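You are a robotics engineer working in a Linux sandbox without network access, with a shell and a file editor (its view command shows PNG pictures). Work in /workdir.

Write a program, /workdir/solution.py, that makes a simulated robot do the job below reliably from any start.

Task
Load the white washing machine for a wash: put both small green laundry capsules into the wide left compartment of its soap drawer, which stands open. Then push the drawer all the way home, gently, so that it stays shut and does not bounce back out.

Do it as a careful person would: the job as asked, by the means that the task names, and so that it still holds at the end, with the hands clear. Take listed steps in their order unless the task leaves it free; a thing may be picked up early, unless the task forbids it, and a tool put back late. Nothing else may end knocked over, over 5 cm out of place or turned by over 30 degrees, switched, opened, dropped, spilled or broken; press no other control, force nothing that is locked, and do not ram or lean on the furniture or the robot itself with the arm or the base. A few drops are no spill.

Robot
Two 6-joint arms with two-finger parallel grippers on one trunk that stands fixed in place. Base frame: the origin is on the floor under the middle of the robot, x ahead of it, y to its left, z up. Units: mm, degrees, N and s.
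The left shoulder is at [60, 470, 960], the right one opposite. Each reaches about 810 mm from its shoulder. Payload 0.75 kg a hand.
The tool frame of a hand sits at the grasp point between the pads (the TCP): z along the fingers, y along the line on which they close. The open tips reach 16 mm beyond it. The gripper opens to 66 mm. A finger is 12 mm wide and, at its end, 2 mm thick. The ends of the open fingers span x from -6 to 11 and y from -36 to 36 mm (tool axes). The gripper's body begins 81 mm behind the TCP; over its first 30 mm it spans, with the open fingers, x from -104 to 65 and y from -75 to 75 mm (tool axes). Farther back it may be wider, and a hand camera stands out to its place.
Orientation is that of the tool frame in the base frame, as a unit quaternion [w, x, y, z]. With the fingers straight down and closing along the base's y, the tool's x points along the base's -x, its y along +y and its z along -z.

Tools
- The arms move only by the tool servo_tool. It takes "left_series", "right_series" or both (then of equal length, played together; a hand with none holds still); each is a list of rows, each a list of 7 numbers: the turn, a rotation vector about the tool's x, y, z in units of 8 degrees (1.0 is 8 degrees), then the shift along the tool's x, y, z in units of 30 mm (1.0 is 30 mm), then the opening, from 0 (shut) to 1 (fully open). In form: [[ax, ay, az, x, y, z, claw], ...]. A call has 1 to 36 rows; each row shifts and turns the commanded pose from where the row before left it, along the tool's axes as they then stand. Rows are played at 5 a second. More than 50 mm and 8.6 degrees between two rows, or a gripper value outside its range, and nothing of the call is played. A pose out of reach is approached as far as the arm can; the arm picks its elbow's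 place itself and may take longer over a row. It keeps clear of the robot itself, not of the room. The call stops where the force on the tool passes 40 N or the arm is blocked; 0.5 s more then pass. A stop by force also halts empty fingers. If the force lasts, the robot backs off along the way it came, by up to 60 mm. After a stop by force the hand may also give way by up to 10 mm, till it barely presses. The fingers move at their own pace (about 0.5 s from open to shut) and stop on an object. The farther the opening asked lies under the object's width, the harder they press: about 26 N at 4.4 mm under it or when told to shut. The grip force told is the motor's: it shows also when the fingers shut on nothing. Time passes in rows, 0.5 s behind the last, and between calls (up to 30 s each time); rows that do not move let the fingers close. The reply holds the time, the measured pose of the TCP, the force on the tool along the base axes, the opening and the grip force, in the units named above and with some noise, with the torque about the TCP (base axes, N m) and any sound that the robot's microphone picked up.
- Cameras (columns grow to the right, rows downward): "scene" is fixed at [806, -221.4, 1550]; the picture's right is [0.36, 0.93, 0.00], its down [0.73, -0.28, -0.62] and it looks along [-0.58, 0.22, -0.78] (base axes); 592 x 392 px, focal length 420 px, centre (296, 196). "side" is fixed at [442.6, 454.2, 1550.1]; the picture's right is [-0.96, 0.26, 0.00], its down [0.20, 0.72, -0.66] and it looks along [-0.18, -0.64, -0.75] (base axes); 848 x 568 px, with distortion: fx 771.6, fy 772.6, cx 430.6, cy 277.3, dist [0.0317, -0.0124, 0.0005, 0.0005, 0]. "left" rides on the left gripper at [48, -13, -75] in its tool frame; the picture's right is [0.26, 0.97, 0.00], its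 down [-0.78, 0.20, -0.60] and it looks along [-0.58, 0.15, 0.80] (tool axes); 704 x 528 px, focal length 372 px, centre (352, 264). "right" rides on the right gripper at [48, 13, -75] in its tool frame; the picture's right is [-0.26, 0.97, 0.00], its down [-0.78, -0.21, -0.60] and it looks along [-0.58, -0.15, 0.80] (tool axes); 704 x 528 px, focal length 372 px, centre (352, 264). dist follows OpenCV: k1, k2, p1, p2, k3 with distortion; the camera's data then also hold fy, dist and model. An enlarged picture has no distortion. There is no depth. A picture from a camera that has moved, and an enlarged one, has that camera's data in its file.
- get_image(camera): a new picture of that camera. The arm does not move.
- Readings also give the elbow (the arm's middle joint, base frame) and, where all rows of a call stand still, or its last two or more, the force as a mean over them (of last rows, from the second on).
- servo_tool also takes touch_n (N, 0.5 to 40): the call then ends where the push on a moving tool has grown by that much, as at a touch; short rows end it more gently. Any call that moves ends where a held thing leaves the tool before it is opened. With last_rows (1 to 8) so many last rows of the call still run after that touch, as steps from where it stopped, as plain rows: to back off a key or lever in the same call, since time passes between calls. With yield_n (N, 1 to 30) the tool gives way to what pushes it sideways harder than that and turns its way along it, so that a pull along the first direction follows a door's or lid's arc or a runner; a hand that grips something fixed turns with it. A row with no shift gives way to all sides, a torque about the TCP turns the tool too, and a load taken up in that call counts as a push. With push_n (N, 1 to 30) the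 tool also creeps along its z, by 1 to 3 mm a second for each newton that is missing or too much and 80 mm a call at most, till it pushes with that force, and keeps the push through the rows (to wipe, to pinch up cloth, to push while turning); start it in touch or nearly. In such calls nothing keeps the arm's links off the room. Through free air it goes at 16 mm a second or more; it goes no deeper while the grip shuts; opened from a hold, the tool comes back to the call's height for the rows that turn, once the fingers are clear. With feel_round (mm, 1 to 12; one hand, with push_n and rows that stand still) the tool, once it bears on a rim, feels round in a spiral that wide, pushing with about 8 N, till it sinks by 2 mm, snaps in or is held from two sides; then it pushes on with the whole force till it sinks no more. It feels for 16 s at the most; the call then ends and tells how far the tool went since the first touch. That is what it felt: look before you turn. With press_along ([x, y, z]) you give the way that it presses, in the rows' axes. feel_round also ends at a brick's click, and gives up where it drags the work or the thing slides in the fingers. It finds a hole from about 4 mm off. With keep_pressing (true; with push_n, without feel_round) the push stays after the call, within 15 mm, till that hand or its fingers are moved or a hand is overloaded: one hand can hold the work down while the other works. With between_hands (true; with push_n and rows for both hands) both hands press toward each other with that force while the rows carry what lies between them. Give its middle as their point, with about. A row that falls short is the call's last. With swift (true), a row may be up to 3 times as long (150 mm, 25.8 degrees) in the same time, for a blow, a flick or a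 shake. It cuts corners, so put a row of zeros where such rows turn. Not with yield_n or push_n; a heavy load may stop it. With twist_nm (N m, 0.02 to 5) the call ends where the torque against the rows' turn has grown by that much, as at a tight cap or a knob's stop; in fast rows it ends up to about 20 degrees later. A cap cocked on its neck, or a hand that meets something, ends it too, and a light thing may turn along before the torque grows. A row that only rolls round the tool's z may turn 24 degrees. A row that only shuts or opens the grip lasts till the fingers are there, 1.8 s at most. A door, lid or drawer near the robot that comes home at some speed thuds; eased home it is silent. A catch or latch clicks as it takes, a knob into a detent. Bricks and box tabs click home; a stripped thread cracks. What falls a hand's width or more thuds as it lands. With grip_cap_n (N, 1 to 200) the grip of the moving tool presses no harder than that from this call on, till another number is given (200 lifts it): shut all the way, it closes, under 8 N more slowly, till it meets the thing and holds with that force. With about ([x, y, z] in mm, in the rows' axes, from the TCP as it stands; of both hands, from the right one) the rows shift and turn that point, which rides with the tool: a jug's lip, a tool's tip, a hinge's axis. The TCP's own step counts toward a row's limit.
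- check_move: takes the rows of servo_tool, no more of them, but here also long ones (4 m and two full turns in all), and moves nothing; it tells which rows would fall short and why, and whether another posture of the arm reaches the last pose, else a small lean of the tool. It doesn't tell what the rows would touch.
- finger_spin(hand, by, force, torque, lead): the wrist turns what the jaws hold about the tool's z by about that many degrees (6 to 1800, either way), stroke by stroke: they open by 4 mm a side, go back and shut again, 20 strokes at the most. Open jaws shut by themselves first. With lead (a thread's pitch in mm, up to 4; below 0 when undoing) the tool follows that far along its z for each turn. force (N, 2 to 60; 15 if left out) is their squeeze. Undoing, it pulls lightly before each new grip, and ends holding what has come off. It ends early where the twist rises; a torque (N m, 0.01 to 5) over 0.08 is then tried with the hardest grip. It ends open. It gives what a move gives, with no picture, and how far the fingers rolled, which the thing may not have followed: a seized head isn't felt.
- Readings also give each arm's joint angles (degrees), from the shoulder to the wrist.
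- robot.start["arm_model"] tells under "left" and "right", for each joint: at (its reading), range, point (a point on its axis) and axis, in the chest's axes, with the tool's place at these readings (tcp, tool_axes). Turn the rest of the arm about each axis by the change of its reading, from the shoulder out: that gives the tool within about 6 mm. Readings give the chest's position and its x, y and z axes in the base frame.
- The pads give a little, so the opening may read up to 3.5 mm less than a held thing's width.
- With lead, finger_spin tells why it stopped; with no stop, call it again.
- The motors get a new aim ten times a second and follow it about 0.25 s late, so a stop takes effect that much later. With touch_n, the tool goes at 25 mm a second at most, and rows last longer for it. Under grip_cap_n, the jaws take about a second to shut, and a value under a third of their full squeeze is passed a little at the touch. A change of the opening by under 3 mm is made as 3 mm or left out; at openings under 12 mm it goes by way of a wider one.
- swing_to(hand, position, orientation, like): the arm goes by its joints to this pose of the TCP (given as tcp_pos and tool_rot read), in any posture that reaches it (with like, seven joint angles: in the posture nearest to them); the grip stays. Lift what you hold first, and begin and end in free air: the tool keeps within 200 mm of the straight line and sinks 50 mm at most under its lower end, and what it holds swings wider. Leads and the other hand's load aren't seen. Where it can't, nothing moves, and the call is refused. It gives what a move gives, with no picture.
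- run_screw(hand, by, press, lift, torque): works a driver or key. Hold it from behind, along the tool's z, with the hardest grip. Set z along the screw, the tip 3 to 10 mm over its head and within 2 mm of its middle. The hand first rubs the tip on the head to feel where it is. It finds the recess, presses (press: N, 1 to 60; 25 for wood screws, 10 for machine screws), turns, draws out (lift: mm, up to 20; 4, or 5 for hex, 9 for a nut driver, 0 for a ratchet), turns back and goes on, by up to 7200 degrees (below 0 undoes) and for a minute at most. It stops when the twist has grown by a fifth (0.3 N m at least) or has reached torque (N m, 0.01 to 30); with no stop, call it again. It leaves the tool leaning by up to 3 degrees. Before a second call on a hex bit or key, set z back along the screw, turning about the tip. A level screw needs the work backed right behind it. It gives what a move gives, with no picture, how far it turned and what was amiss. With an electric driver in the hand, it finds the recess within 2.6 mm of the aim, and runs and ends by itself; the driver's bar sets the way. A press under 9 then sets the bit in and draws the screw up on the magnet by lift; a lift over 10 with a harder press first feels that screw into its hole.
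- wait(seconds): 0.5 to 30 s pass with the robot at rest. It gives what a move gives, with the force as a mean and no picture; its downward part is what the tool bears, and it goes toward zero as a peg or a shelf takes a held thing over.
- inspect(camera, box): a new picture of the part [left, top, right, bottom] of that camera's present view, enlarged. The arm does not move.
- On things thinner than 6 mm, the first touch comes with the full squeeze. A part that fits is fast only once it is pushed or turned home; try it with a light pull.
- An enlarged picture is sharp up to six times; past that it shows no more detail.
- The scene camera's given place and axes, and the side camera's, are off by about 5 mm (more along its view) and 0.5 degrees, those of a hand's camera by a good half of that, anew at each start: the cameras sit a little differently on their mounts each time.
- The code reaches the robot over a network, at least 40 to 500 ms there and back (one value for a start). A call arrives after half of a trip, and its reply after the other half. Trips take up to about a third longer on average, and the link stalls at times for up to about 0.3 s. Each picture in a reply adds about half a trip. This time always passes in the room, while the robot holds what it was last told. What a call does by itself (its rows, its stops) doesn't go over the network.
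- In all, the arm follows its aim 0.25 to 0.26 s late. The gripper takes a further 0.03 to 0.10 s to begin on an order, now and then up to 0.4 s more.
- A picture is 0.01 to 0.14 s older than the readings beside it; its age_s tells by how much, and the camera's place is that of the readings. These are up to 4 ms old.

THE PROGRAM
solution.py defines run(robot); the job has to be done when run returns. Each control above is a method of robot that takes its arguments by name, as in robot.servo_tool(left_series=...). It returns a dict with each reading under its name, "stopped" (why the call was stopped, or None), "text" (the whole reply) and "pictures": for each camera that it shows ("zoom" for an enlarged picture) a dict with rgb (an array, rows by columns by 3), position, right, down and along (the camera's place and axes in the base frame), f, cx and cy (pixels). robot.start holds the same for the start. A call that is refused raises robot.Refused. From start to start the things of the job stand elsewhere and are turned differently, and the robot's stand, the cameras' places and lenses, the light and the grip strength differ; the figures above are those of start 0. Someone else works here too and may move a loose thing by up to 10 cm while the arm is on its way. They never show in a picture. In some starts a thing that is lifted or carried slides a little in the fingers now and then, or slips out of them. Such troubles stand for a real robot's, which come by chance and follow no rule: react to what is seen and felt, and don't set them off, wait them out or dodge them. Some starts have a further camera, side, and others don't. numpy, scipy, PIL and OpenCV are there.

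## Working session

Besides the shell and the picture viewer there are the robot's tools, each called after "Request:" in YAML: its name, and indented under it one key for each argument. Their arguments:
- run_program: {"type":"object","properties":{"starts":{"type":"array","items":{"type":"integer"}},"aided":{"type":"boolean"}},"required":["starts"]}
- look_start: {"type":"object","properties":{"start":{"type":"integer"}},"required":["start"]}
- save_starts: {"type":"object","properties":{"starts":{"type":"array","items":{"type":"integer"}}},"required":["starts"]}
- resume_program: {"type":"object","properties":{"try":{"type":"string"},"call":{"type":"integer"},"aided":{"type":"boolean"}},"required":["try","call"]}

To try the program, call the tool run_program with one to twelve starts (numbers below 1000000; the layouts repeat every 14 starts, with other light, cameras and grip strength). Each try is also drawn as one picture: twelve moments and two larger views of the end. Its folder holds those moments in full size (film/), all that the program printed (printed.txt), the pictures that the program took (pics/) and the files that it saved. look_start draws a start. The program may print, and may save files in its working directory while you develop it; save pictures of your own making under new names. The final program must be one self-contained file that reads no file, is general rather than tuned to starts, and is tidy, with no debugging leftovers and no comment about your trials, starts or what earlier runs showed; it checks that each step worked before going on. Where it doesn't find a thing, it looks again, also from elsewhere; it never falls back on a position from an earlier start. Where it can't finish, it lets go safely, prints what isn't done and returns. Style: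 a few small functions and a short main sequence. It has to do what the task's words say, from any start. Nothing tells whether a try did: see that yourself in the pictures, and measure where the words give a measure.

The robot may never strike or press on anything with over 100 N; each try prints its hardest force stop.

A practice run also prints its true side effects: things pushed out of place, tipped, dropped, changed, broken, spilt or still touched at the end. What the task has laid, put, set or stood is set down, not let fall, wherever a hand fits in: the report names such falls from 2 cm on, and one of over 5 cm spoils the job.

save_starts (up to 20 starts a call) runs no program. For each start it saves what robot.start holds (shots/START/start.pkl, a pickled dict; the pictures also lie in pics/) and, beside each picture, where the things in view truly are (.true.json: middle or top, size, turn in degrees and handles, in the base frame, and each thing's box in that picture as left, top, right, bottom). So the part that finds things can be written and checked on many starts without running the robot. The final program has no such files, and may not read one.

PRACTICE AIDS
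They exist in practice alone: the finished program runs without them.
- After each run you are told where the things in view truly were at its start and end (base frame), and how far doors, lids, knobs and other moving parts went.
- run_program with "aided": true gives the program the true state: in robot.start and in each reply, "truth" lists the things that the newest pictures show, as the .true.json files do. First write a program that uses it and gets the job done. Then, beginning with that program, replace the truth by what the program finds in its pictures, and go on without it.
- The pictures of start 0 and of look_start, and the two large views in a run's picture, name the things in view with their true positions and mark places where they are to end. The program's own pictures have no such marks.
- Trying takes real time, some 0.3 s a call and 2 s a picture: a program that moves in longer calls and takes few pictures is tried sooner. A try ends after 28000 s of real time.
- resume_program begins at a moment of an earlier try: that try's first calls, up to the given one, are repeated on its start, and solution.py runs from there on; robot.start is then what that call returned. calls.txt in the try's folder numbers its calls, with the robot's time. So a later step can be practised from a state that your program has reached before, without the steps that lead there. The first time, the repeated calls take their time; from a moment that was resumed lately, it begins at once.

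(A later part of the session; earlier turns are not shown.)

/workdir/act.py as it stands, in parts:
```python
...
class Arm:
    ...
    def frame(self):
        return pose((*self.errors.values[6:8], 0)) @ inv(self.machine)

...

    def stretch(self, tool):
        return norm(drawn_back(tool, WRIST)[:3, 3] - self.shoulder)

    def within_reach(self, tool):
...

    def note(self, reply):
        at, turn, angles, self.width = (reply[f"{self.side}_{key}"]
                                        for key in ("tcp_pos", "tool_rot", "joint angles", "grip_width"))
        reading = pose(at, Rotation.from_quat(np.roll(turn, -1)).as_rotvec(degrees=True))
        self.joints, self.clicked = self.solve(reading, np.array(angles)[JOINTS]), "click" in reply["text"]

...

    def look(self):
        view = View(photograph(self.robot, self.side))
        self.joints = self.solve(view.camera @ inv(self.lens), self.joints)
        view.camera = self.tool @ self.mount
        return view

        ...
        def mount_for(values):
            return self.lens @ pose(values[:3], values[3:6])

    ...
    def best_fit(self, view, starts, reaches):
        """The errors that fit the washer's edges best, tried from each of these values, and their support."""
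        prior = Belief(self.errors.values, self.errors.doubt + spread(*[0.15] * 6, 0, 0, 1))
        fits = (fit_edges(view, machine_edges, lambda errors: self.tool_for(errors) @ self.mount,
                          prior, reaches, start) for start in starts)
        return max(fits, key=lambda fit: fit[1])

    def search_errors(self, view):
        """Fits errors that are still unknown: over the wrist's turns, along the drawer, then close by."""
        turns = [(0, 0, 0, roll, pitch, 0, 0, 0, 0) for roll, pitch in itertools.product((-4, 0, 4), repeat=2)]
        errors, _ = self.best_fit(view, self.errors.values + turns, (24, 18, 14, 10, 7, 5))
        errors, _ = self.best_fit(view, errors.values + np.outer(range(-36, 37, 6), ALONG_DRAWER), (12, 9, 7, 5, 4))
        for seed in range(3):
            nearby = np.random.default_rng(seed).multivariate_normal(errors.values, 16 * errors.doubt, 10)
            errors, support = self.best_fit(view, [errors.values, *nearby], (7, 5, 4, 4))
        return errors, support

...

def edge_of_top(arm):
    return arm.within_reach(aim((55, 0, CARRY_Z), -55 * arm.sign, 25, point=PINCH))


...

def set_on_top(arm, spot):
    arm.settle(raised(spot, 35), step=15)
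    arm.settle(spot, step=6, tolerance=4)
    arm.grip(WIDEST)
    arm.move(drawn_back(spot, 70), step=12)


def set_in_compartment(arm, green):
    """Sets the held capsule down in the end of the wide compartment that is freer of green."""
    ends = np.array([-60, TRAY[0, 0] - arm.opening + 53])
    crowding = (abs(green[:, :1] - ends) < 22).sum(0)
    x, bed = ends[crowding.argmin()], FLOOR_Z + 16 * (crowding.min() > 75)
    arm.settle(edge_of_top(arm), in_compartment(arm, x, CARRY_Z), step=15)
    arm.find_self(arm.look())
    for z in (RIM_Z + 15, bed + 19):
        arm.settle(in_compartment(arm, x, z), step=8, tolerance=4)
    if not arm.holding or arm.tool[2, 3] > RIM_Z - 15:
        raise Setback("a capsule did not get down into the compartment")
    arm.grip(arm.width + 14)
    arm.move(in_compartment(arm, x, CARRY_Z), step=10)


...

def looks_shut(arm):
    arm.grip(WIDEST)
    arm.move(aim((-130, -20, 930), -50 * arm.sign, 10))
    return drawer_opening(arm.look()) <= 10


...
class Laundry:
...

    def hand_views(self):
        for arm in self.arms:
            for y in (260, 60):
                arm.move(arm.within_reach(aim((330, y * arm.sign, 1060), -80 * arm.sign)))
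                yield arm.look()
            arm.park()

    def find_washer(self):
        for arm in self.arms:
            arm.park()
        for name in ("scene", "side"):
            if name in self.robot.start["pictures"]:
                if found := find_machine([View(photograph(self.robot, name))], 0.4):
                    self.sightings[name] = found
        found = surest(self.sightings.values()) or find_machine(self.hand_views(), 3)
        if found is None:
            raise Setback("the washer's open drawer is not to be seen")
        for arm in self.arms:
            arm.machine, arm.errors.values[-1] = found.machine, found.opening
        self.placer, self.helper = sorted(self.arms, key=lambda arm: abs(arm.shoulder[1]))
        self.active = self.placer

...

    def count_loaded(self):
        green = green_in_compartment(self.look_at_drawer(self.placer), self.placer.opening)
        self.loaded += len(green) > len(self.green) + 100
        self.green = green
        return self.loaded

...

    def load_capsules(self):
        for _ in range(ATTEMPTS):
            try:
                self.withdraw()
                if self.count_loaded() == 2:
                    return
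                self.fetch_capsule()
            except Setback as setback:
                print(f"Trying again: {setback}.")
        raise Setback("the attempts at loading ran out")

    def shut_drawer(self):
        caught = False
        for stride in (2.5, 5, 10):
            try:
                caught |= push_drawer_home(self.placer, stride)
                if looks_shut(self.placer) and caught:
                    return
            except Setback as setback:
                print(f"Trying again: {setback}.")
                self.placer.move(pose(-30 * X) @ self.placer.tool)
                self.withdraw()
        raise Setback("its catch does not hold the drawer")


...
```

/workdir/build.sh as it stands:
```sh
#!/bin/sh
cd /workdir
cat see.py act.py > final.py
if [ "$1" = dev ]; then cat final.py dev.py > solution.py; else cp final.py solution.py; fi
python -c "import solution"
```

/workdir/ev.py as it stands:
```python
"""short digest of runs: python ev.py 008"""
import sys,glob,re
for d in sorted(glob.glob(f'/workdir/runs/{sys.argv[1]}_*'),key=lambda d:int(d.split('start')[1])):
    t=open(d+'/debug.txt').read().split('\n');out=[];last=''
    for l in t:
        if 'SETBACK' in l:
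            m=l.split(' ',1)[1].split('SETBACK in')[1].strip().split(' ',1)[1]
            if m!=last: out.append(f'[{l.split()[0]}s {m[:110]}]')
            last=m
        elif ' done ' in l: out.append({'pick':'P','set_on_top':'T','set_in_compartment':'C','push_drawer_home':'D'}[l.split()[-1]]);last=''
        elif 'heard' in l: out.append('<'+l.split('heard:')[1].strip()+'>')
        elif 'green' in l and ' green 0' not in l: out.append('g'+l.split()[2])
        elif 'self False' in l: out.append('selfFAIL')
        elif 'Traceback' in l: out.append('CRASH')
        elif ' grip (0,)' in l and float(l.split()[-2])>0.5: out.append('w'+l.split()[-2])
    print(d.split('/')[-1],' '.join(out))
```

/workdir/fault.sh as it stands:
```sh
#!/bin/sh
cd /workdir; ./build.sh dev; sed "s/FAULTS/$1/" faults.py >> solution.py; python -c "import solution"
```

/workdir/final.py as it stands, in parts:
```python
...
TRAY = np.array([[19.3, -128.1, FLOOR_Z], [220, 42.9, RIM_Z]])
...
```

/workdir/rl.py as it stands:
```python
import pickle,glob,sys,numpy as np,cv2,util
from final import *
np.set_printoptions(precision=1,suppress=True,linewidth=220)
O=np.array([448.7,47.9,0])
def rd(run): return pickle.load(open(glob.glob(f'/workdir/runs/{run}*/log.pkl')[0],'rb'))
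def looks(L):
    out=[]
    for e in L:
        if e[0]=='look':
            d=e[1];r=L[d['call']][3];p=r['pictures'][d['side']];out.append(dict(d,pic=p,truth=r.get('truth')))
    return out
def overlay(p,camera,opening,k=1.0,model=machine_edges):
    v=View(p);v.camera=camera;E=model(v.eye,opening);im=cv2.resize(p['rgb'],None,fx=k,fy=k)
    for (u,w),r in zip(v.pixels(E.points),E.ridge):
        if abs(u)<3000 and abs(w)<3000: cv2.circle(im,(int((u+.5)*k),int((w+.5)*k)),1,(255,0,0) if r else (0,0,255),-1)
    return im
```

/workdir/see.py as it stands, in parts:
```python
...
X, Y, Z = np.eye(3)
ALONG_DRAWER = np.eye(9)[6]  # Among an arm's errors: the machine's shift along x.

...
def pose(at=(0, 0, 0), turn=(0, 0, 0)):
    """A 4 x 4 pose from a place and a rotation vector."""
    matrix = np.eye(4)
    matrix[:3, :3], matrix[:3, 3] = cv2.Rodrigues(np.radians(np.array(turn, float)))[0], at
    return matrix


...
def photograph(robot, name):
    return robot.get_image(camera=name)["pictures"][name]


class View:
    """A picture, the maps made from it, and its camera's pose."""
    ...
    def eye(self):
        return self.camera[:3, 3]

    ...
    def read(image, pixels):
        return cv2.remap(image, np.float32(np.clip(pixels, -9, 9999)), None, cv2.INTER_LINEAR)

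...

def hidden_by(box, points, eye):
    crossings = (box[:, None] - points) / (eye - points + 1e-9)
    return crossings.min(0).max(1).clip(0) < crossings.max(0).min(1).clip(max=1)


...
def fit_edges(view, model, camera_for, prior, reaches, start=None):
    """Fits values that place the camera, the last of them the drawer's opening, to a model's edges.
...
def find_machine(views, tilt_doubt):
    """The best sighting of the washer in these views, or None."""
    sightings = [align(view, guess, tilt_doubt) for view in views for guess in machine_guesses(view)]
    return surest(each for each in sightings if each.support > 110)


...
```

```bash
cd /workdir && python - <<'E'
s=open('act.py').read()
a=s.index('    def search_errors');b=s.index('        for seed in range(3):')
s=s[:a]+'''    def search_errors(self, view):
        """Fits errors that are still unknown: over the wrist's turns, across and along the drawer, then close by."""
        turns = [(0, 0, 0, roll, pitch, 0, 0, 0, 0) for roll, pitch in itertools.product((-4, 0, 4), repeat=2)]
        errors, _ = self.best_fit(view, self.errors.values + turns, (24, 18, 14, 10, 7, 5))
        for way, shifts in ((ACROSS_DRAWER, range(-66, 67, 11)), (ALONG_DRAWER, range(-36, 37, 6))):
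            errors, _ = self.best_fit(view, errors.values + np.outer(shifts, way), (12, 9, 7, 5, 4))
'''+s[b:]
open('act.py','w').write(s)
s=open('see.py').read()
s=s.replace("ALONG_DRAWER = np.eye(9)[6]  # Among an arm's errors: the machine's shift along x.","ALONG_DRAWER, ACROSS_DRAWER = np.eye(9)[6:8]  # Among an arm's errors: the machine's shifts.")
open('see.py','w').write(s)
E
./build.sh; time python t21.py
```

```text
-40 31 bad 1 accepted bad 1 ok support [136.6 188.3] err [ 3.9 16.5]
-25 31 bad 0 accepted bad 0 ok support [147.6 196.4] err [ 1.5 20.7]
25 31 bad 0 accepted bad 0 ok support [164.9 202.5] err [1.9 9.4]
40 31 bad 0 accepted bad 0 ok support [164.  197.8] err [2.8 9.7]
[[ 38.  -40.  -15.3  44.9  -1.6  46.7   3.5 130.7   3.8]]
time 3.5781322231693533
real	4m6.093s
user	7m25.356s
sys	0m0.750s
```

```bash
cd /workdir && ./fault.sh "slips=2, moved=1, blind=1"
```

```text
(no output)
```

Request:
run_program:
  starts: [51,57,61]
  aided: true

```text
start 51: the program ran to its end; ended at 264 s after 126 calls; force stops 0; side effects: none; picture: runs/015_start51/film.png
truly, at the start (base frame, mm): laundry capsule middle [704.0, 248.0, 859.0], turned 133.0 degrees; washing machine soap drawer inside top [370.0, 249.0, 741.0], turned -90.0 degrees; laundry capsule middle [664.0, 68.0, 859.0], turned -110.0 degrees; washing machine soap drawer middle [347.0, 205.0, 770.0], slid to 180.0 (shut 0.0, open 200.0); washing machine program dial middle [436.0, 25.0, 776.0], turned to 0.0 degrees (shut 0.0, open 315.0); washing machine power button middle [444.0, -130.0, 760.0], slid to -0.0 (shut 0.0, open 2.0); powder scale tare button middle [524.0, 475.0, 869.0], slid to -0.0 (shut 0.0, open 2.0); tumble dryer start button middle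 [424.0, 395.0, 760.0], slid to -0.0 (shut 0.0, open 2.0); monday lid middle [371.0, -329.0, 857.0], turned to -0.0 degrees (shut 0.0, open 100.0); open detergent bottle middle [670.0, -100.0, 935.0], turned -90.0 degrees; tuesday lid middle [371.0, -360.0, 857.0], turned to -0.0 degrees (shut 0.0, open 100.0); tumble dryer power button middle [424.0, 500.0, 760.0], slid to -0.0 (shut 0.0, open 2.0); wednesday lid middle [371.0, -391.0, 857.0], turned to -0.0 degrees (shut 0.0, open 100.0)
truly, at the end (base frame, mm): laundry capsule middle [569.0, 243.0, 750.0], turned 85.0 degrees; laundry capsule middle [517.0, 252.0, 750.0], turned 179.0 degrees; washing machine soap drawer middle [527.0, 205.0, 770.0], slid to 0.0 (shut 0.0, open 200.0); wednesday lid middle [371.0, -391.0, 857.0], turned to -0.0 degrees (shut 0.0, open 100.0); tuesday lid middle [371.0, -360.0, 857.0], turned to -0.0 degrees (shut 0.0, open 100.0); thursday lid middle [371.0, -422.0, 857.0], turned to -0.0 degrees (shut 0.0, open 100.0); monday lid middle [371.0, -329.0, 857.0], turned to -0.0 degrees (shut 0.0, open 100.0); friday lid middle [371.0, -453.0, 857.0], turned to -0.0 degrees (shut 0.0, open 100.0); pill organiser middle [375.0, -422.0, 845.0], turned -90.0 degrees; saturday lid middle [371.0, -484.0, 857.0], turned to -0.0 degrees (shut 0.0, open 100.0); sunday lid middle [371.0, -515.0, 857.0], turned to -0.0 degrees (shut 0.0, open 100.0); calcium tablet middle [465.0, -409.0, 842.0], turned -90.0 degrees; calcium tablet middle [476.0, -380.0, 842.0], turned -90.0 degrees; pill dish middle [485.0, -400.0, 842.0], turned -90.0 degrees; vitamin tablet middle [493.0, -420.0, 842.0], turned -90.0 degrees; vitamin tablet middle [505.0, -392.0, 842.0], turned -90.0 degrees
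truly, parts that move: washing machine soap drawer slides from 0 (shut) to 200 (open) mm: 180 at the start, 0 to 180 on the way, 0 at the end; washing machine program dial turns from 0 (shut) to 315 (open) degrees: 0 at the start, 0 to 0 on the way, 0 at the end; washing machine power button slides from 0 (shut) to 2 (open) mm: -0 at the start, -0 to -0 on the way, -0 at the end; powder scale tare button slides from 0 (shut) to 2 (open) mm: -0 at the start, -0 to -0 on the way, -0 at the end; tumble dryer start button slides from 0 (shut) to 2 (open) mm: -0 at the start, -0 to -0 on the way, -0 at the end; monday lid turns from 0 (shut) to 100 (open) degrees: -0 at the start, -0 to -0 on the way, -0 at the end; tuesday lid turns from 0 (shut) to 100 (open) degrees: -0 at the start, -0 to -0 on the way, -0 at the end; tumble dryer power button slides from 0 (shut) to 2 (open) mm: -0 at the start, -0 to -0 on the way, -0 at the end
Trying again: the left arm was stopped (injected slip).
Trying again: the left arm was stopped (injected slip).
Done: both capsules are in the wide compartment and the drawer is shut.

start 57: the program ran to its end; ended at 412 s after 178 calls; force stops 0; side effects: none; picture: runs/015_start57/film.png
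truly, at the start (base frame, mm): laundry capsule middle [618.0, -63.0, 859.0], turned -19.0 degrees; washing machine soap drawer inside top [420.0, 99.0, 741.0], turned -90.0 degrees; laundry capsule middle [570.0, -185.0, 859.0], turned 60.0 degrees; washing machine soap drawer middle [397.0, 55.0, 770.0], slid to 180.0 (shut 0.0, open 200.0); washing machine program dial middle [486.0, -125.0, 776.0], turned to 0.0 degrees (shut 0.0, open 315.0); washing machine power button middle [494.0, -280.0, 760.0], slid to -0.0 (shut 0.0, open 2.0); monday lid middle [421.0, -479.0, 857.0], turned to -0.0 degrees (shut 0.0, open 100.0); tumble dryer start button middle [474.0, 245.0, 760.0], slid to -0.0 (shut 0.0, open 2.0); tuesday lid middle [421.0, -510.0, 857.0], turned to -0.0 degrees (shut 0.0, open 100.0); open detergent bottle middle [720.0, -250.0, 935.0], turned -90.0 degrees; powder scale tare button middle [574.0, 325.0, 869.0], slid to -0.0 (shut 0.0, open 2.0); wednesday lid middle [421.0, -541.0, 857.0], turned to -0.0 degrees (shut 0.0, open 100.0)
truly, at the end (base frame, mm): laundry capsule middle [570.0, 98.0, 750.0], turned -90.0 degrees; laundry capsule middle [625.0, 88.0, 750.0], turned 1.0 degrees; washing machine soap drawer middle [577.0, 55.0, 770.0], slid to -0.0 (shut 0.0, open 200.0); monday lid middle [421.0, -479.0, 857.0], turned to -0.0 degrees (shut 0.0, open 100.0); tuesday lid middle [421.0, -510.0, 857.0], turned to -0.0 degrees (shut 0.0, open 100.0); wednesday lid middle [421.0, -541.0, 857.0], turned to -0.0 degrees (shut 0.0, open 100.0); thursday lid middle [421.0, -572.0, 857.0], turned to -0.0 degrees (shut 0.0, open 100.0); pill organiser middle [425.0, -572.0, 845.0], turned -90.0 degrees; friday lid middle [421.0, -603.0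, 857.0], turned to -0.0 degrees (shut 0.0, open 100.0); powder scale tare button middle [574.0, 325.0, 869.0], slid to -0.0 (shut 0.0, open 2.0); saturday lid middle [421.0, -634.0, 857.0], turned to -0.0 degrees (shut 0.0, open 100.0); calcium tablet middle [526.0, -530.0, 842.0], turned -90.0 degrees; calcium tablet middle [515.0, -559.0, 842.0], turned -90.0 degrees; washing machine start button middle [494.0, -385.0, 760.0], slid to -0.0 (shut 0.0, open 2.0); pill dish middle [535.0, -550.0, 842.0], turned -90.0 degrees; sunday lid middle [421.0, -665.0, 857.0], turned to -0.0 degrees (shut 0.0, open 100.0)
truly, parts that move: washing machine soap drawer slides from 0 (shut) to 200 (open) mm: 180 at the start, -0 to 180 on the way, -0 at the end; washing machine program dial turns from 0 (shut) to 315 (open) degrees: 0 at the start, 0 to 0 on the way, 0 at the end; washing machine power button slides from 0 (shut) to 2 (open) mm: -0 at the start, -0 to -0 on the way, -0 at the end; monday lid turns from 0 (shut) to 100 (open) degrees: -0 at the start, -0 to -0 on the way, -0 at the end; tumble dryer start button slides from 0 (shut) to 2 (open) mm: -0 at the start, -0 to -0 on the way, -0 at the end; tuesday lid turns from 0 (shut) to 100 (open) degrees: -0 at the start, -0 to -0 on the way, -0 at the end; powder scale tare button slides from 0 (shut) to 2 (open) mm: -0 at the start, -0 to -0 on the way, -0 at the end; wednesday lid turns from 0 (shut) to 100 (open) degrees: -0 at the start, -0 to -0 on the way, -0 at the end
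Trying again: the right arm was stopped (injected slip).
Trying again: the left arm was stopped (injected slip).
Done: both capsules are in the wide compartment and the drawer is shut.

start 61: the program ran to its end; ended at 318 s after 139 calls; force stops 0; side effects: none; picture: runs/015_start61/film.png
truly, at the start (base frame, mm): laundry capsule middle [603.0, 121.0, 859.0], turned -175.0 degrees; washing machine soap drawer inside top [370.0, 149.0, 741.0], turned -90.0 degrees; laundry capsule middle [555.0, -99.0, 859.0], turned 17.0 degrees; washing machine soap drawer middle [347.0, 105.0, 770.0], slid to 180.0 (shut 0.0, open 200.0); washing machine program dial middle [436.0, -75.0, 776.0], turned to 0.0 degrees (shut 0.0, open 315.0); washing machine power button middle [444.0, -230.0, 760.0], slid to -0.0 (shut 0.0, open 2.0); powder scale tare button middle [524.0, 375.0, 869.0], slid to -0.0 (shut 0.0, open 2.0); tumble dryer start button middle [424.0, 295.0, 760.0], slid to -0.0 (shut 0.0, open 2.0); monday lid middle [371.0, -429.0, 857.0], turned to -0.0 degrees (shut 0.0, open 100.0); washing machine start button middle [444.0, -335.0, 760.0], slid to -0.0 (shut 0.0, open 2.0); open detergent bottle middle [670.0, -200.0, 935.0], turned -90.0 degrees; tumble dryer power button middle [424.0, 400.0, 760.0], slid to -0.0 (shut 0.0, open 2.0); measuring jug middle [672.0, -10.0, 922.0], turned -90.0 degrees; tuesday lid middle [371.0, -460.0, 857.0], turned to -0.0 degrees (shut 0.0, open 100.0); powder scale middle [610.0, 430.0, 859.0], turned -90.0 degrees; wednesday lid middle [371.0, -491.0, 857.0], turned to -0.0 degrees (shut 0.0, open 100.0)
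truly, at the end (base frame, mm): laundry capsule middle [577.0, 157.0, 750.0], turned 102.0 degrees; laundry capsule middle [517.0, 151.0, 750.0], turned 3.0 degrees; washing machine soap drawer middle [527.0, 105.0, 770.0], slid to 0.0 (shut 0.0, open 200.0); monday lid middle [371.0, -429.0, 857.0], turned to -0.0 degrees (shut 0.0, open 100.0); tuesday lid middle [371.0, -460.0, 857.0], turned to -0.0 degrees (shut 0.0, open 100.0); wednesday lid middle [371.0, -491.0, 857.0], turned to -0.0 degrees (shut 0.0, open 100.0); thursday lid middle [371.0, -522.0, 857.0], turned to -0.0 degrees (shut 0.0, open 100.0); pill organiser middle [375.0, -522.0, 845.0], turned -90.0 degrees; friday lid middle [371.0, -553.0, 857.0], turned to -0.0 degrees (shut 0.0, open 100.0); powder scale tare button middle [524.0, 375.0, 869.0], slid to -0.0 (shut 0.0, open 2.0); saturday lid middle [371.0, -584.0, 857.0], turned to -0.0 degrees (shut 0.0, open 100.0); calcium tablet middle [476.0, -480.0, 842.0], turned -90.0 degrees; calcium tablet middle [465.0, -509.0, 842.0], turned -90.0 degrees; pill dish middle [485.0, -500.0, 842.0], turned -90.0 degrees; sunday lid middle [371.0, -615.0, 857.0], turned to -0.0 degrees (shut 0.0, open 100.0); vitamin tablet middle [505.0, -492.0, 842.0], turned -90.0 degrees
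truly, parts that move: washing machine soap drawer slides from 0 (shut) to 200 (open) mm: 180 at the start, -0 to 180 on the way, 0 at the end; washing machine program dial turns from 0 (shut) to 315 (open) degrees: 0 at the start, 0 to 0 on the way, 0 at the end; washing machine power button slides from 0 (shut) to 2 (open) mm: -0 at the start, -0 to -0 on the way, -0 at the end; powder scale tare button slides from 0 (shut) to 2 (open) mm: -0 at the start, -0 to -0 on the way, -0 at the end; tumble dryer start button slides from 0 (shut) to 2 (open) mm: -0 at the start, -0 to -0 on the way, -0 at the end; monday lid turns from 0 (shut) to 100 (open) degrees: -0 at the start, -0 to -0 on the way, -0 at the end; washing machine start button slides from 0 (shut) to 2 (open) mm: -0 at the start, -0 to -0 on the way, -0 at the end; tumble dryer power button slides from 0 (shut) to 2 (open) mm: -0 at the start, -0 to -0 on the way, -0 at the end
Trying again: the left arm was stopped (injected slip).
Trying again: the left arm was stopped (injected slip).
Done: both capsules are in the wide compartment and the drawer is shut.
```

```bash
cd /workdir && python - <<'E'
s=open('act.py').read()
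s=s.replace("ends = np.array([-60, TRAY[0, 0] - arm.opening + 53])","ends = np.array([TRAY[0, 0] - arm.opening + 53, -60])")
open('act.py','w').write(s)
E
./build.sh; python -m pyflakes final.py 2>&1 | head; awk 'length>110{print FILENAME": "FNR": "length}' final.py | wc -l; awk 'length>118{print FNR": "$0}' final.py
python - <<'E'
import ast,re
src=open('/workdir/final.py').read();t=ast.parse(src)
names=set()
for n in ast.walk(t):
    if isinstance(n,(ast.FunctionDef,ast.ClassDef)): names.add(n.name)
    if isinstance(n,ast.Name) and isinstance(n.ctx,ast.Store): names.add(n.id)
    if isinstance(n,ast.Attribute) and isinstance(n.ctx,ast.Store): names.add(n.attr)
print([n for n in names if len(re.findall(r'\b'+n+r'\b',src))<2])
print(sorted(((n.end_lineno-n.lineno+1,n.name) for n in ast.walk(t) if isinstance(n,ast.FunctionDef)),reverse=True)[:12])
print([n.name for n in ast.walk(t) if isinstance(n,ast.FunctionDef) and not ast.get_docstring(n)])
E
python ev.py 015; python ev.py 012
```

```text
python3.13: No module named pyflakes
16
530:         self.mount = mount_for(fit_edges(view, lambda *_: edges, mount_for, prior, (25, 20, 14, 10, 7, 5, 4))[0].values)
[]
[(21, 'fit_capsule'), (20, 'plan_grasp'), (20, 'pick'), (18, 'fit_edges'), (16, 'move'), (15, '__init__'), (14, 'machine_edges'), (14, 'find_washer'), (14, 'find_upright'), (13, 'survey'), (13, 'set_in_compartment'), (13, 'match_edges')]
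['apply', 'turn_of', 'unit', 'grid', 'spread', 'camera_pose', 'photograph', 'hidden_by', 'surest', 'drawn_back', 'raised', 'blend', 'edge_of_top', 'set_on_top', 'looks_shut', 'run', '__init__', 'eye', 'pixels', 'rays', 'shows', 'read', 'camera_for', 'misfit', 'agreement', '__init__', 'frame', 'opening', 'tool', 'shoulder', 'holding', 'tool_for', 'stretch', 'note', 'grip', 'rise', 'park', 'look', '__init__', 'hand_views', 'find_washer', 'count_loaded', 'load_capsules', 'shut_drawer', 'misfit', 'mount_for']
015_start51 [56.1s move [-47.9 -17.1   0. ]] w30.3 P [78.3s slip at [695.9, 260.9, 914.1]] [78.3s the left arm was stopped (injected slip)] w30.6 P C g1120 w36.3 P [169.8s slip at [555.8, 192.9, 910.7]] [169.8s the left arm was stopped (injected slip)] g1104 w33.6 P C g2248 <click> D
015_start57 selfFAIL [86.1s move [-5.9 20.5  0. ]] w31.9 P [109.9s slip at [575.2, -188.8, 914.1]] [109.9s the right arm was stopped (injected slip)] selfFAIL w31.0 P T w34.5 P <thud> [234.2s slip at [438.3, 90.6, 890.3]] [234.2s the left arm was stopped (injected slip)] g1416 selfFAIL w37.2 P T g1424 w31.7 P C g2552 <click> D
015_start61 [60.1s move [-2.  59.8  0. ]] w31.0 P [80.5s slip at [590.4, 121.4, 902.2]] [80.5s the left arm was stopped (injected slip)] selfFAIL w31.5 P [134.2s slip at [386.3, 137.1, 831.3]] [134.2s the left arm was stopped (injected slip)] g1208 selfFAIL w31.0 P T g1204 w33.0 P C g2396 <click> D
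012_start3383 w32.6 P C g1204 w35.5 P C g2428 w0.7 <click> D
012_start54548 w36.0 P C g1088 selfFAIL w33.6 P T g1128 w34.3 P C g2120 <click> D
012_start96703 w31.3 P C g1224 selfFAIL w31.1 P T g1228 w34.6 P C g2520 <click> D
012_start288042 w32.2 P C g1208 selfFAIL w29.8 P T g1200 w35.5 P C g2468 <click> D
012_start470064 w38.2 P C g1188 selfFAIL w33.6 P T g1172 w32.2 P C g2316 <click> D
012_start659205 selfFAIL w32.6 P T w34.8 P C g1252 selfFAIL w37.0 P T g1236 w32.2 P C g2516 <click> D
012_start729436 w33.9 P C g1200 w31.1 P C g2420 <click> D
012_start854646 selfFAIL w35.5 P C g980 selfFAIL w34.4 P C g1896 <click> D
```

```bash
cd /workdir && python - <<'E'
s=open('act.py').read()
def rep(a,b):
    global s
    assert s.count(a)==1,(a,s.count(a)); s=s.replace(a,b)
rep('''        self.mount = mount_for(fit_edges(view, lambda *_: edges, mount_for, prior, (25, 20, 14, 10, 7, 5, 4))[0].values)
''','''        fit, _ = fit_edges(view, lambda *_: edges, mount_for, prior, (25, 20, 14, 10, 7, 5, 4))
        self.mount = mount_for(fit.values)
''')
rep('''        for name in ("scene", "side"):
            if name in self.robot.start["pictures"]:
                if found := find_machine([View(photograph(self.robot, name))], 0.4):
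                    self.sightings[name] = found
''','''        for name in sorted(self.robot.start["pictures"].keys() & {"scene", "side"}):
            if found := find_machine([View(photograph(self.robot, name))], 0.4):
                self.sightings[name] = found
''')
rep('''    def find_washer(self):
''','''    def find_washer(self):
        """Finds the washer with the fixed cameras, or else with the hands', and shares out the roles."""
''')
rep('''    def hand_views(self):
''','''    def hand_views(self):
        """Views of the room ahead from two places of each hand."""
''')
rep('''    def count_loaded(self):
''','''    def count_loaded(self):
        """Looks into the wide compartment and counts one more capsule if its green has grown by one."""
''')
rep('''    def load_capsules(self):
''','''    def load_capsules(self):
        """Fetches capsules till both are seen in the compartment, starting afresh after a setback."""
''')
rep('''    def shut_drawer(self):
''','''    def shut_drawer(self):
        """Pushes the drawer home till its catch has clicked and it is seen to stay shut."""
''')
rep('''def looks_shut(arm):
''','''def looks_shut(arm):
    """Whether the hand's camera sees the drawer in, with the hand off it."""
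''')
rep('''def set_on_top(arm, spot):
''','''def set_on_top(arm, spot):
    """Sets the held capsule down on the washer's top, with the hand in this pose."""
''')
rep('''def edge_of_top(arm):
''','''def edge_of_top(arm):
    """The pose in which a carried capsule leaves the top, in line with the wide compartment."""
''')
rep('''    def note(self, reply):
''','''    def note(self, reply):
        """Takes the arm's state from a reply."""
''')
rep('''    def look(self):
''','''    def look(self):
        """A new view from the hand's camera, in the machine's frame."""
''')
rep('''    def stretch(self, tool):
''','''    def stretch(self, tool):
        """How far the wrist is from the shoulder in this pose."""
''')
open('act.py','w').write(s)
s=open('see.py').read()
rep('''def hidden_by(box, points, eye):
''','''def hidden_by(box, points, eye):
    """Which of the points the box hides from the eye."""
''')
open('see.py','w').write(s)
E
./fault.sh "slips=1, moved=1"; awk 'length>118{print FNR": "$0}' final.py; sed -n '/^class Laundry/,$p' final.py
```

```text
class Laundry:
    """The two arms and what is known of the washer.

    The placer is the arm nearer the drawer; the helper brings it capsules that lie beyond its reach.
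    """

    def __init__(self, robot):
        self.robot, self.arms = robot, [Arm(robot, side) for side in ("left", "right")]
        self.placer = self.helper = self.active = self.arms[0]
        self.sightings, self.green, self.loaded, self.picked_at = {}, np.zeros((0, 3)), 0, None

    def hand_views(self):
        """Views of the room ahead from two places of each hand."""
        for arm in self.arms:
            for y in (260, 60):
                arm.move(arm.within_reach(aim((330, y * arm.sign, 1060), -80 * arm.sign)))
                yield arm.look()
            arm.park()

    def find_washer(self):
        """Finds the washer with the fixed cameras, or else with the hands', and shares out the roles."""
        for arm in self.arms:
            arm.park()
        for name in sorted(self.robot.start["pictures"].keys() & {"scene", "side"}):
            if found := find_machine([View(photograph(self.robot, name))], 0.4):
                self.sightings[name] = found
        found = surest(self.sightings.values()) or find_machine(self.hand_views(), 3)
        if found is None:
            raise Setback("the washer's open drawer is not to be seen")
        for arm in self.arms:
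            arm.machine, arm.errors.values[-1] = found.machine, found.opening
        self.placer, self.helper = sorted(self.arms, key=lambda arm: abs(arm.shoulder[1]))
        self.active = self.placer

    def look_at_drawer(self, arm):
        """Brings this arm over the drawer, with the other out of the way; returns its view from there."""
        if self.active is not arm:
            self.active.park()
        self.active = arm
        for shift in (0, 30, -30):
            arm.move(arm.within_reach(pose((shift, shift * arm.sign, abs(shift))) @ overlook(arm)))
            view = arm.look()
            if arm.find_self(view):
                return view
        raise Setback(f"the {arm.side} hand's camera does not make out the drawer")

    def count_loaded(self):
        """Looks into the wide compartment and counts one more capsule if its green has grown by one."""
        green = green_in_compartment(self.look_at_drawer(self.placer), self.placer.opening)
        self.loaded += len(green) > len(self.green) + 100
        self.green = green
        return self.loaded

    def survey(self, arm):
        """Looks over the top; returns each capsule on it with the obstacles to taking it."""
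        views = []
        for glances in (((-50, 25), (-20 - 20 * arm.sign, 50), (-15, 25)), ((15, 25), (-32, 10), (-80, 25))):
            for heading, tilt in glances:
                arm.move(arm.within_reach(aim((-70, 130 * arm.sign - 100, 1020), heading * arm.sign, tilt)))
                views.append(arm.look())
                arm.find_self(views[-1])
            views += [View(photograph(self.robot, name), seen.camera) for name, seen in self.sightings.items()]
            if capsules := capsules_in(views):
                break
        obstacles = np.vstack([*([*each.centre[:2], 24, TOP_Z + 18] for each in capsules), find_obstacles(views)])
        return [(capsule, np.delete(obstacles, index, 0)) for index, capsule in enumerate(capsules)]

    def choose(self):
        """The arm to use next, its capsule and the obstacles to it."""
        found = self.survey(self.placer)
        cost, *choice = easiest(self.placer, found)
        if cost < easiest(self.helper, found)[0] + HANDOVER_COST:
            return self.placer, *choice
        self.look_at_drawer(self.helper)
        cost, *choice = easiest(self.helper, self.survey(self.helper))
        if cost == np.inf:
            raise Setback("no capsule is to be seen within reach")
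        return self.helper, *choice

    def fetch_capsule(self):
        """Brings a capsule into the compartment, or else within the placer's reach."""
        arm, capsule, obstacles = self.choose()
        spot = plan_handover(arm, self.placer, obstacles) if arm is self.helper else None
        self.picked_at = pick(arm, capsule, obstacles)
        arm.settle(arm.within_reach(raised(self.picked_at, 34)), step=8)
        if arm is self.helper:
            set_on_top(arm, spot)
        else:
            set_in_compartment(arm, self.green)

    def withdraw(self):
        """Lifts the working hand clear and opens it; a capsule still in it is first put back."""
        arm = self.active
        if arm.holding:
            arm.rise(CARRY_Z + 10)
            if arm.tool[0, 3] < 0:
                arm.move(edge_of_top(arm), step=15)
            set_on_top(arm, raised(self.picked_at, 2))
        arm.rise(930)
        arm.grip(WIDEST)

    def load_capsules(self):
        """Fetches capsules till both are seen in the compartment, starting afresh after a setback."""
        for _ in range(ATTEMPTS):
            try:
                self.withdraw()
                if self.count_loaded() == 2:
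                    return
                self.fetch_capsule()
            except Setback as setback:
                print(f"Trying again: {setback}.")
        raise Setback("the attempts at loading ran out")

    def shut_drawer(self):
        """Pushes the drawer home till its catch has clicked and it is seen to stay shut."""
        caught = False
        for stride in (2.5, 5, 10):
            try:
                caught |= push_drawer_home(self.placer, stride)
                if looks_shut(self.placer) and caught:
                    return
            except Setback as setback:
                print(f"Trying again: {setback}.")
                self.placer.move(pose(-30 * X) @ self.placer.tool)
                self.withdraw()
        raise Setback("its catch does not hold the drawer")


def run(robot):
    job = Laundry(robot)
    try:
        job.find_washer()
        job.load_capsules()
        job.shut_drawer()
        print("Done: both capsules are in the wide compartment and the drawer is shut.")
    except (Setback, robot.Refused) as trouble:
        print(f"Not done: {2 - job.loaded} of the capsules still to load, the drawer still to shut ({trouble}).")
    with suppress(Setback, robot.Refused):
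        job.withdraw()
        job.active.park()
```

Request:
run_program:
  starts: [74,75,80]
  aided: true

```text
start 74: the program ran to its end; ended at 547 s after 336 calls; force stops 0; side effects: none; picture: runs/016_start74/film.png
truly, at the start (base frame, mm): laundry capsule middle [632.0, 83.0, 859.0], turned 101.0 degrees; washing machine soap drawer inside top [370.0, 99.0, 741.0], turned -90.0 degrees; laundry capsule middle [594.0, -138.0, 859.0], turned -28.0 degrees; washing machine soap drawer middle [347.0, 56.0, 770.0], slid to 180.0 (shut 0.0, open 200.0); washing machine program dial middle [436.0, -125.0, 776.0], turned to 0.0 degrees (shut 0.0, open 315.0); tumble dryer start button middle [424.0, 245.0, 760.0], slid to -0.0 (shut 0.0, open 2.0); powder scale tare button middle [524.0, 325.0, 869.0], slid to -0.0 (shut 0.0, open 2.0); washing machine power button middle [444.0, -280.0, 760.0], slid to -0.0 (shut 0.0, open 2.0); tumble dryer power button middle [424.0, 350.0, 760.0], slid to -0.0 (shut 0.0, open 2.0); open detergent bottle middle [670.0, -250.0, 935.0], turned -90.0 degrees; washing machine start button middle [444.0, -385.0, 760.0], slid to -0.0 (shut 0.0, open 2.0); monday lid middle [371.0, -479.0, 857.0], turned to -0.0 degrees (shut 0.0, open 100.0); powder scale middle [610.0, 380.0, 859.0], turned -90.0 degrees; tuesday lid middle [371.0, -510.0, 857.0], turned to -0.0 degrees (shut 0.0, open 100.0); wednesday lid middle [371.0, -541.0, 857.0], turned to -0.0 degrees (shut 0.0, open 100.0); measuring jug middle [750.0, 3.0, 922.0], turned -90.0 degrees
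truly, at the end (base frame, mm): laundry capsule middle [339.0, 110.0, 750.0], turned -1.0 degrees; laundry capsule middle [516.0, -4.0, 859.0], turned 46.0 degrees; washing machine soap drawer middle [347.0, 56.0, 770.0], slid to 179.7 (shut 0.0, open 200.0); monday lid middle [371.0, -479.0, 857.0], turned to -0.0 degrees (shut 0.0, open 100.0); tuesday lid middle [371.0, -510.0, 857.0], turned to -0.0 degrees (shut 0.0, open 100.0); wednesday lid middle [371.0, -541.0, 857.0], turned to -0.0 degrees (shut 0.0, open 100.0); thursday lid middle [371.0, -572.0, 857.0], turned to -0.0 degrees (shut 0.0, open 100.0); pill organiser middle [375.0, -572.0, 845.0], turned -90.0 degrees; powder scale tare button middle [524.0, 325.0, 869.0], slid to -0.0 (shut 0.0, open 2.0); friday lid middle [371.0, -603.0, 857.0], turned to -0.0 degrees (shut 0.0, open 100.0); calcium tablet middle [476.0, -530.0, 842.0], turned -90.0 degrees; calcium tablet middle [465.0, -559.0, 842.0], turned -90.0 degrees; saturday lid middle [371.0, -634.0, 857.0], turned to -0.0 degrees (shut 0.0, open 100.0); washing machine start button middle [444.0, -385.0, 760.0], slid to -0.0 (shut 0.0, open 2.0); pill dish middle [485.0, -550.0, 842.0], turned -90.0 degrees; vitamin tablet middle [505.0, -541.0, 842.0], turned -90.0 degrees
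truly, parts that move: washing machine soap drawer slides from 0 (shut) to 200 (open) mm: 180 at the start, 179.7 to 180 on the way, 179.7 at the end; washing machine program dial turns from 0 (shut) to 315 (open) degrees: 0 at the start, 0 to 0 on the way, 0 at the end; tumble dryer start button slides from 0 (shut) to 2 (open) mm: -0 at the start, -0 to -0 on the way, -0 at the end; powder scale tare button slides from 0 (shut) to 2 (open) mm: -0 at the start, -0 to -0 on the way, -0 at the end; washing machine power button slides from 0 (shut) to 2 (open) mm: -0 at the start, -0 to -0 on the way, -0 at the end; tumble dryer power button slides from 0 (shut) to 2 (open) mm: -0 at the start, -0 to -0 on the way, -0 at the end; washing machine start button slides from 0 (shut) to 2 (open) mm: -0 at the start, -0 to -0 on the way, -0 at the end; monday lid turns from 0 (shut) to 100 (open) degrees: -0 at the start, -0 to -0 on the way, -0 at the end
Trying again: the hand did not line up with a capsule.
Trying again: the hand did not line up with a capsule.
Trying again: the hand did not line up with a capsule.
Trying again: the hand did not line up with a capsule.
Trying again: the hand did not line up with a capsule.
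Trying again: the hand did not line up with a capsule.
Trying again: the hand did not line up with a capsule.
Trying again: the hand did not line up with a capsule.
Trying again: the hand did not line up with a capsule.
Trying again: the hand did not line up with a capsule.
Trying again: the hand did not line up with a capsule.
Trying again: the left arm was stopped (injected slip).
Not done: 1 of the capsules still to load, the drawer still to shut (the attempts at loading ran out).

start 75: the program ran to its end; ended at 226 s after 110 calls; force stops 0; side effects: none; picture: runs/016_start75/film.png
truly, at the start (base frame, mm): laundry capsule middle [603.0, 121.0, 859.0], turned -175.0 degrees; washing machine soap drawer inside top [370.0, 149.0, 741.0], turned -90.0 degrees; laundry capsule middle [555.0, -99.0, 859.0], turned 17.0 degrees; washing machine soap drawer middle [347.0, 106.0, 770.0], slid to 180.0 (shut 0.0, open 200.0); washing machine program dial middle [436.0, -75.0, 776.0], turned to 0.0 degrees (shut 0.0, open 315.0); powder scale tare button middle [524.0, 375.0, 869.0], slid to -0.0 (shut 0.0, open 2.0); tumble dryer start button middle [424.0, 295.0, 760.0], slid to -0.0 (shut 0.0, open 2.0); washing machine power button middle [444.0, -230.0, 760.0], slid to -0.0 (shut 0.0, open 2.0); tumble dryer power button middle [424.0, 400.0, 760.0], slid to -0.0 (shut 0.0, open 2.0); open detergent bottle middle [670.0, -200.0, 935.0], turned -90.0 degrees; washing machine start button middle [444.0, -335.0, 760.0], slid to -0.0 (shut 0.0, open 2.0); measuring jug middle [672.0, -10.0, 922.0], turned -90.0 degrees; monday lid middle [371.0, -429.0, 857.0], turned to -0.0 degrees (shut 0.0, open 100.0); powder scale middle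 [610.0, 430.0, 859.0], turned -90.0 degrees; tumble dryer program dial middle [416.0, 555.0, 776.0], turned to 0.0 degrees (shut 0.0, open 315.0)
truly, at the end (base frame, mm): laundry capsule middle [503.0, 130.0, 760.0], turned -50.0 degrees; laundry capsule middle [568.0, 152.0, 750.0], turned 0.0 degrees; washing machine soap drawer middle [527.0, 106.0, 770.0], slid to 0.0 (shut 0.0, open 200.0); monday lid middle [371.0, -429.0, 857.0], turned to -0.0 degrees (shut 0.0, open 100.0); tuesday lid middle [371.0, -460.0, 857.0], turned to -0.0 degrees (shut 0.0, open 100.0); wednesday lid middle [371.0, -491.0, 857.0], turned to -0.0 degrees (shut 0.0, open 100.0); thursday lid middle [371.0, -522.0, 857.0], turned to -0.0 degrees (shut 0.0, open 100.0); pill organiser middle [375.0, -522.0, 845.0], turned -90.0 degrees; friday lid middle [371.0, -553.0, 857.0], turned to -0.0 degrees (shut 0.0, open 100.0); powder scale tare button middle [524.0, 375.0, 869.0], slid to -0.0 (shut 0.0, open 2.0); saturday lid middle [371.0, -584.0, 857.0], turned to -0.0 degrees (shut 0.0, open 100.0); pill dish middle [485.0, -500.0, 842.0], turned -90.0 degrees; sunday lid middle [371.0, -615.0, 857.0], turned to -0.0 degrees (shut 0.0, open 100.0); washing machine start button middle [444.0, -335.0, 760.0], slid to -0.0 (shut 0.0, open 2.0); tumble dryer program dial middle [416.0, 555.0, 776.0], turned to 0.0 degrees (shut 0.0, open 315.0); washing machine power button middle [444.0, -230.0, 760.0], slid to -0.0 (shut 0.0, open 2.0)
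truly, parts that move: washing machine soap drawer slides from 0 (shut) to 200 (open) mm: 180 at the start, -0 to 180.1 on the way, 0 at the end; washing machine program dial turns from 0 (shut) to 315 (open) degrees: 0 at the start, 0 to 0 on the way, 0 at the end; powder scale tare button slides from 0 (shut) to 2 (open) mm: -0 at the start, -0 to -0 on the way, -0 at the end; tumble dryer start button slides from 0 (shut) to 2 (open) mm: -0 at the start, -0 to -0 on the way, -0 at the end; washing machine power button slides from 0 (shut) to 2 (open) mm: -0 at the start, -0 to -0 on the way, -0 at the end; tumble dryer power button slides from 0 (shut) to 2 (open) mm: -0 at the start, -0 to -0 on the way, -0 at the end; washing machine start button slides from 0 (shut) to 2 (open) mm: -0 at the start, -0 to -0 on the way, -0 at the end; monday lid turns from 0 (shut) to 100 (open) degrees: -0 at the start, -0 to -0 on the way, -0 at the end
Trying again: the left arm was stopped (injected slip).
Done: both capsules are in the wide compartment and the drawer is shut.

start 80: the program ran to its end; ended at 318 s after 141 calls; force stops 0; side effects: none; picture: runs/016_start80/film.png
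truly, at the start (base frame, mm): laundry capsule middle [648.0, 78.0, 859.0], turned 132.0 degrees; washing machine soap drawer inside top [370.0, 49.0, 741.0], turned -90.0 degrees; laundry capsule middle [517.0, -147.0, 859.0], turned 144.0 degrees; washing machine soap drawer middle [347.0, 5.0, 770.0], slid to 180.0 (shut 0.0, open 200.0); washing machine program dial middle [436.0, -175.0, 776.0], turned to 0.0 degrees (shut 0.0, open 315.0); washing machine power button middle [444.0, -330.0, 760.0], slid to -0.0 (shut 0.0, open 2.0); open detergent bottle middle [670.0, -300.0, 935.0], turned -90.0 degrees; measuring jug middle [674.0, -110.0, 922.0], turned -90.0 degrees; washing machine start button middle [444.0, -435.0, 760.0], slid to -0.0 (shut 0.0, open 2.0); tumble dryer start button middle [424.0, 195.0, 760.0], slid to -0.0 (shut 0.0, open 2.0); powder scale tare button middle [524.0, 275.0, 869.0], slid to -0.0 (shut 0.0, open 2.0); tumble dryer power button middle [424.0, 300.0, 760.0], slid to -0.0 (shut 0.0, open 2.0); wednesday lid middle [371.0, -591.0, 857.0], turned to -0.0 degrees (shut 0.0, open 100.0); calcium tablet middle [476.0, -580.0, 842.0], turned -90.0 degrees
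truly, at the end (base frame, mm): laundry capsule middle [518.0, 49.0, 750.0], turned 93.0 degrees; laundry capsule middle [569.0, 45.0, 750.0], turned 94.0 degrees; washing machine soap drawer middle [527.0, 5.0, 770.0], slid to -0.0 (shut 0.0, open 200.0); monday lid middle [371.0, -529.0, 857.0], turned to -0.0 degrees (shut 0.0, open 100.0); tuesday lid middle [371.0, -560.0, 857.0], turned to -0.0 degrees (shut 0.0, open 100.0); wednesday lid middle [371.0, -591.0, 857.0], turned to -0.0 degrees (shut 0.0, open 100.0); thursday lid middle [371.0, -622.0, 857.0], turned to -0.0 degrees (shut 0.0, open 100.0); tumble dryer program dial middle [416.0, 455.0, 776.0], turned to 0.0 degrees (shut 0.0, open 315.0); powder scale tare button middle [524.0, 275.0, 869.0], slid to -0.0 (shut 0.0, open 2.0); pill organiser middle [375.0, -622.0, 845.0], turned -90.0 degrees; washing machine start button middle [444.0, -435.0, 760.0], slid to -0.0 (shut 0.0, open 2.0); washing machine power button middle [444.0, -330.0, 760.0], slid to -0.0 (shut 0.0, open 2.0); friday lid middle [371.0, -653.0, 857.0], turned to -0.0 degrees (shut 0.0, open 100.0); calcium tablet middle [465.0, -609.0, 842.0], turned -90.0 degrees; pill dish middle [485.0, -600.0, 842.0], turned -90.0 degrees; saturday lid middle [371.0, -684.0, 857.0], turned to -0.0 degrees (shut 0.0, open 100.0)
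truly, parts that move: washing machine soap drawer slides from 0 (shut) to 200 (open) mm: 180 at the start, -0 to 180 on the way, -0 at the end; washing machine program dial turns from 0 (shut) to 315 (open) degrees: 0 at the start, 0 to 0 on the way, 0 at the end; washing machine power button slides from 0 (shut) to 2 (open) mm: -0 at the start, -0 to -0 on the way, -0 at the end; washing machine start button slides from 0 (shut) to 2 (open) mm: -0 at the start, -0 to -0 on the way, -0 at the end; tumble dryer start button slides from 0 (shut) to 2 (open) mm: -0 at the start, -0 to -0 on the way, -0 at the end; powder scale tare button slides from 0 (shut) to 2 (open) mm: -0 at the start, -0 to -0 on the way, -0 at the end; tumble dryer power button slides from 0 (shut) to 2 (open) mm: -0 at the start, -0 to -0 on the way, -0 at the end; wednesday lid turns from 0 (shut) to 100 (open) degrees: -0 at the start, -0 to -0 on the way, -0 at the end
Trying again: the left arm was stopped (injected slip).
Done: both capsules are in the wide compartment and the drawer is shut.
```

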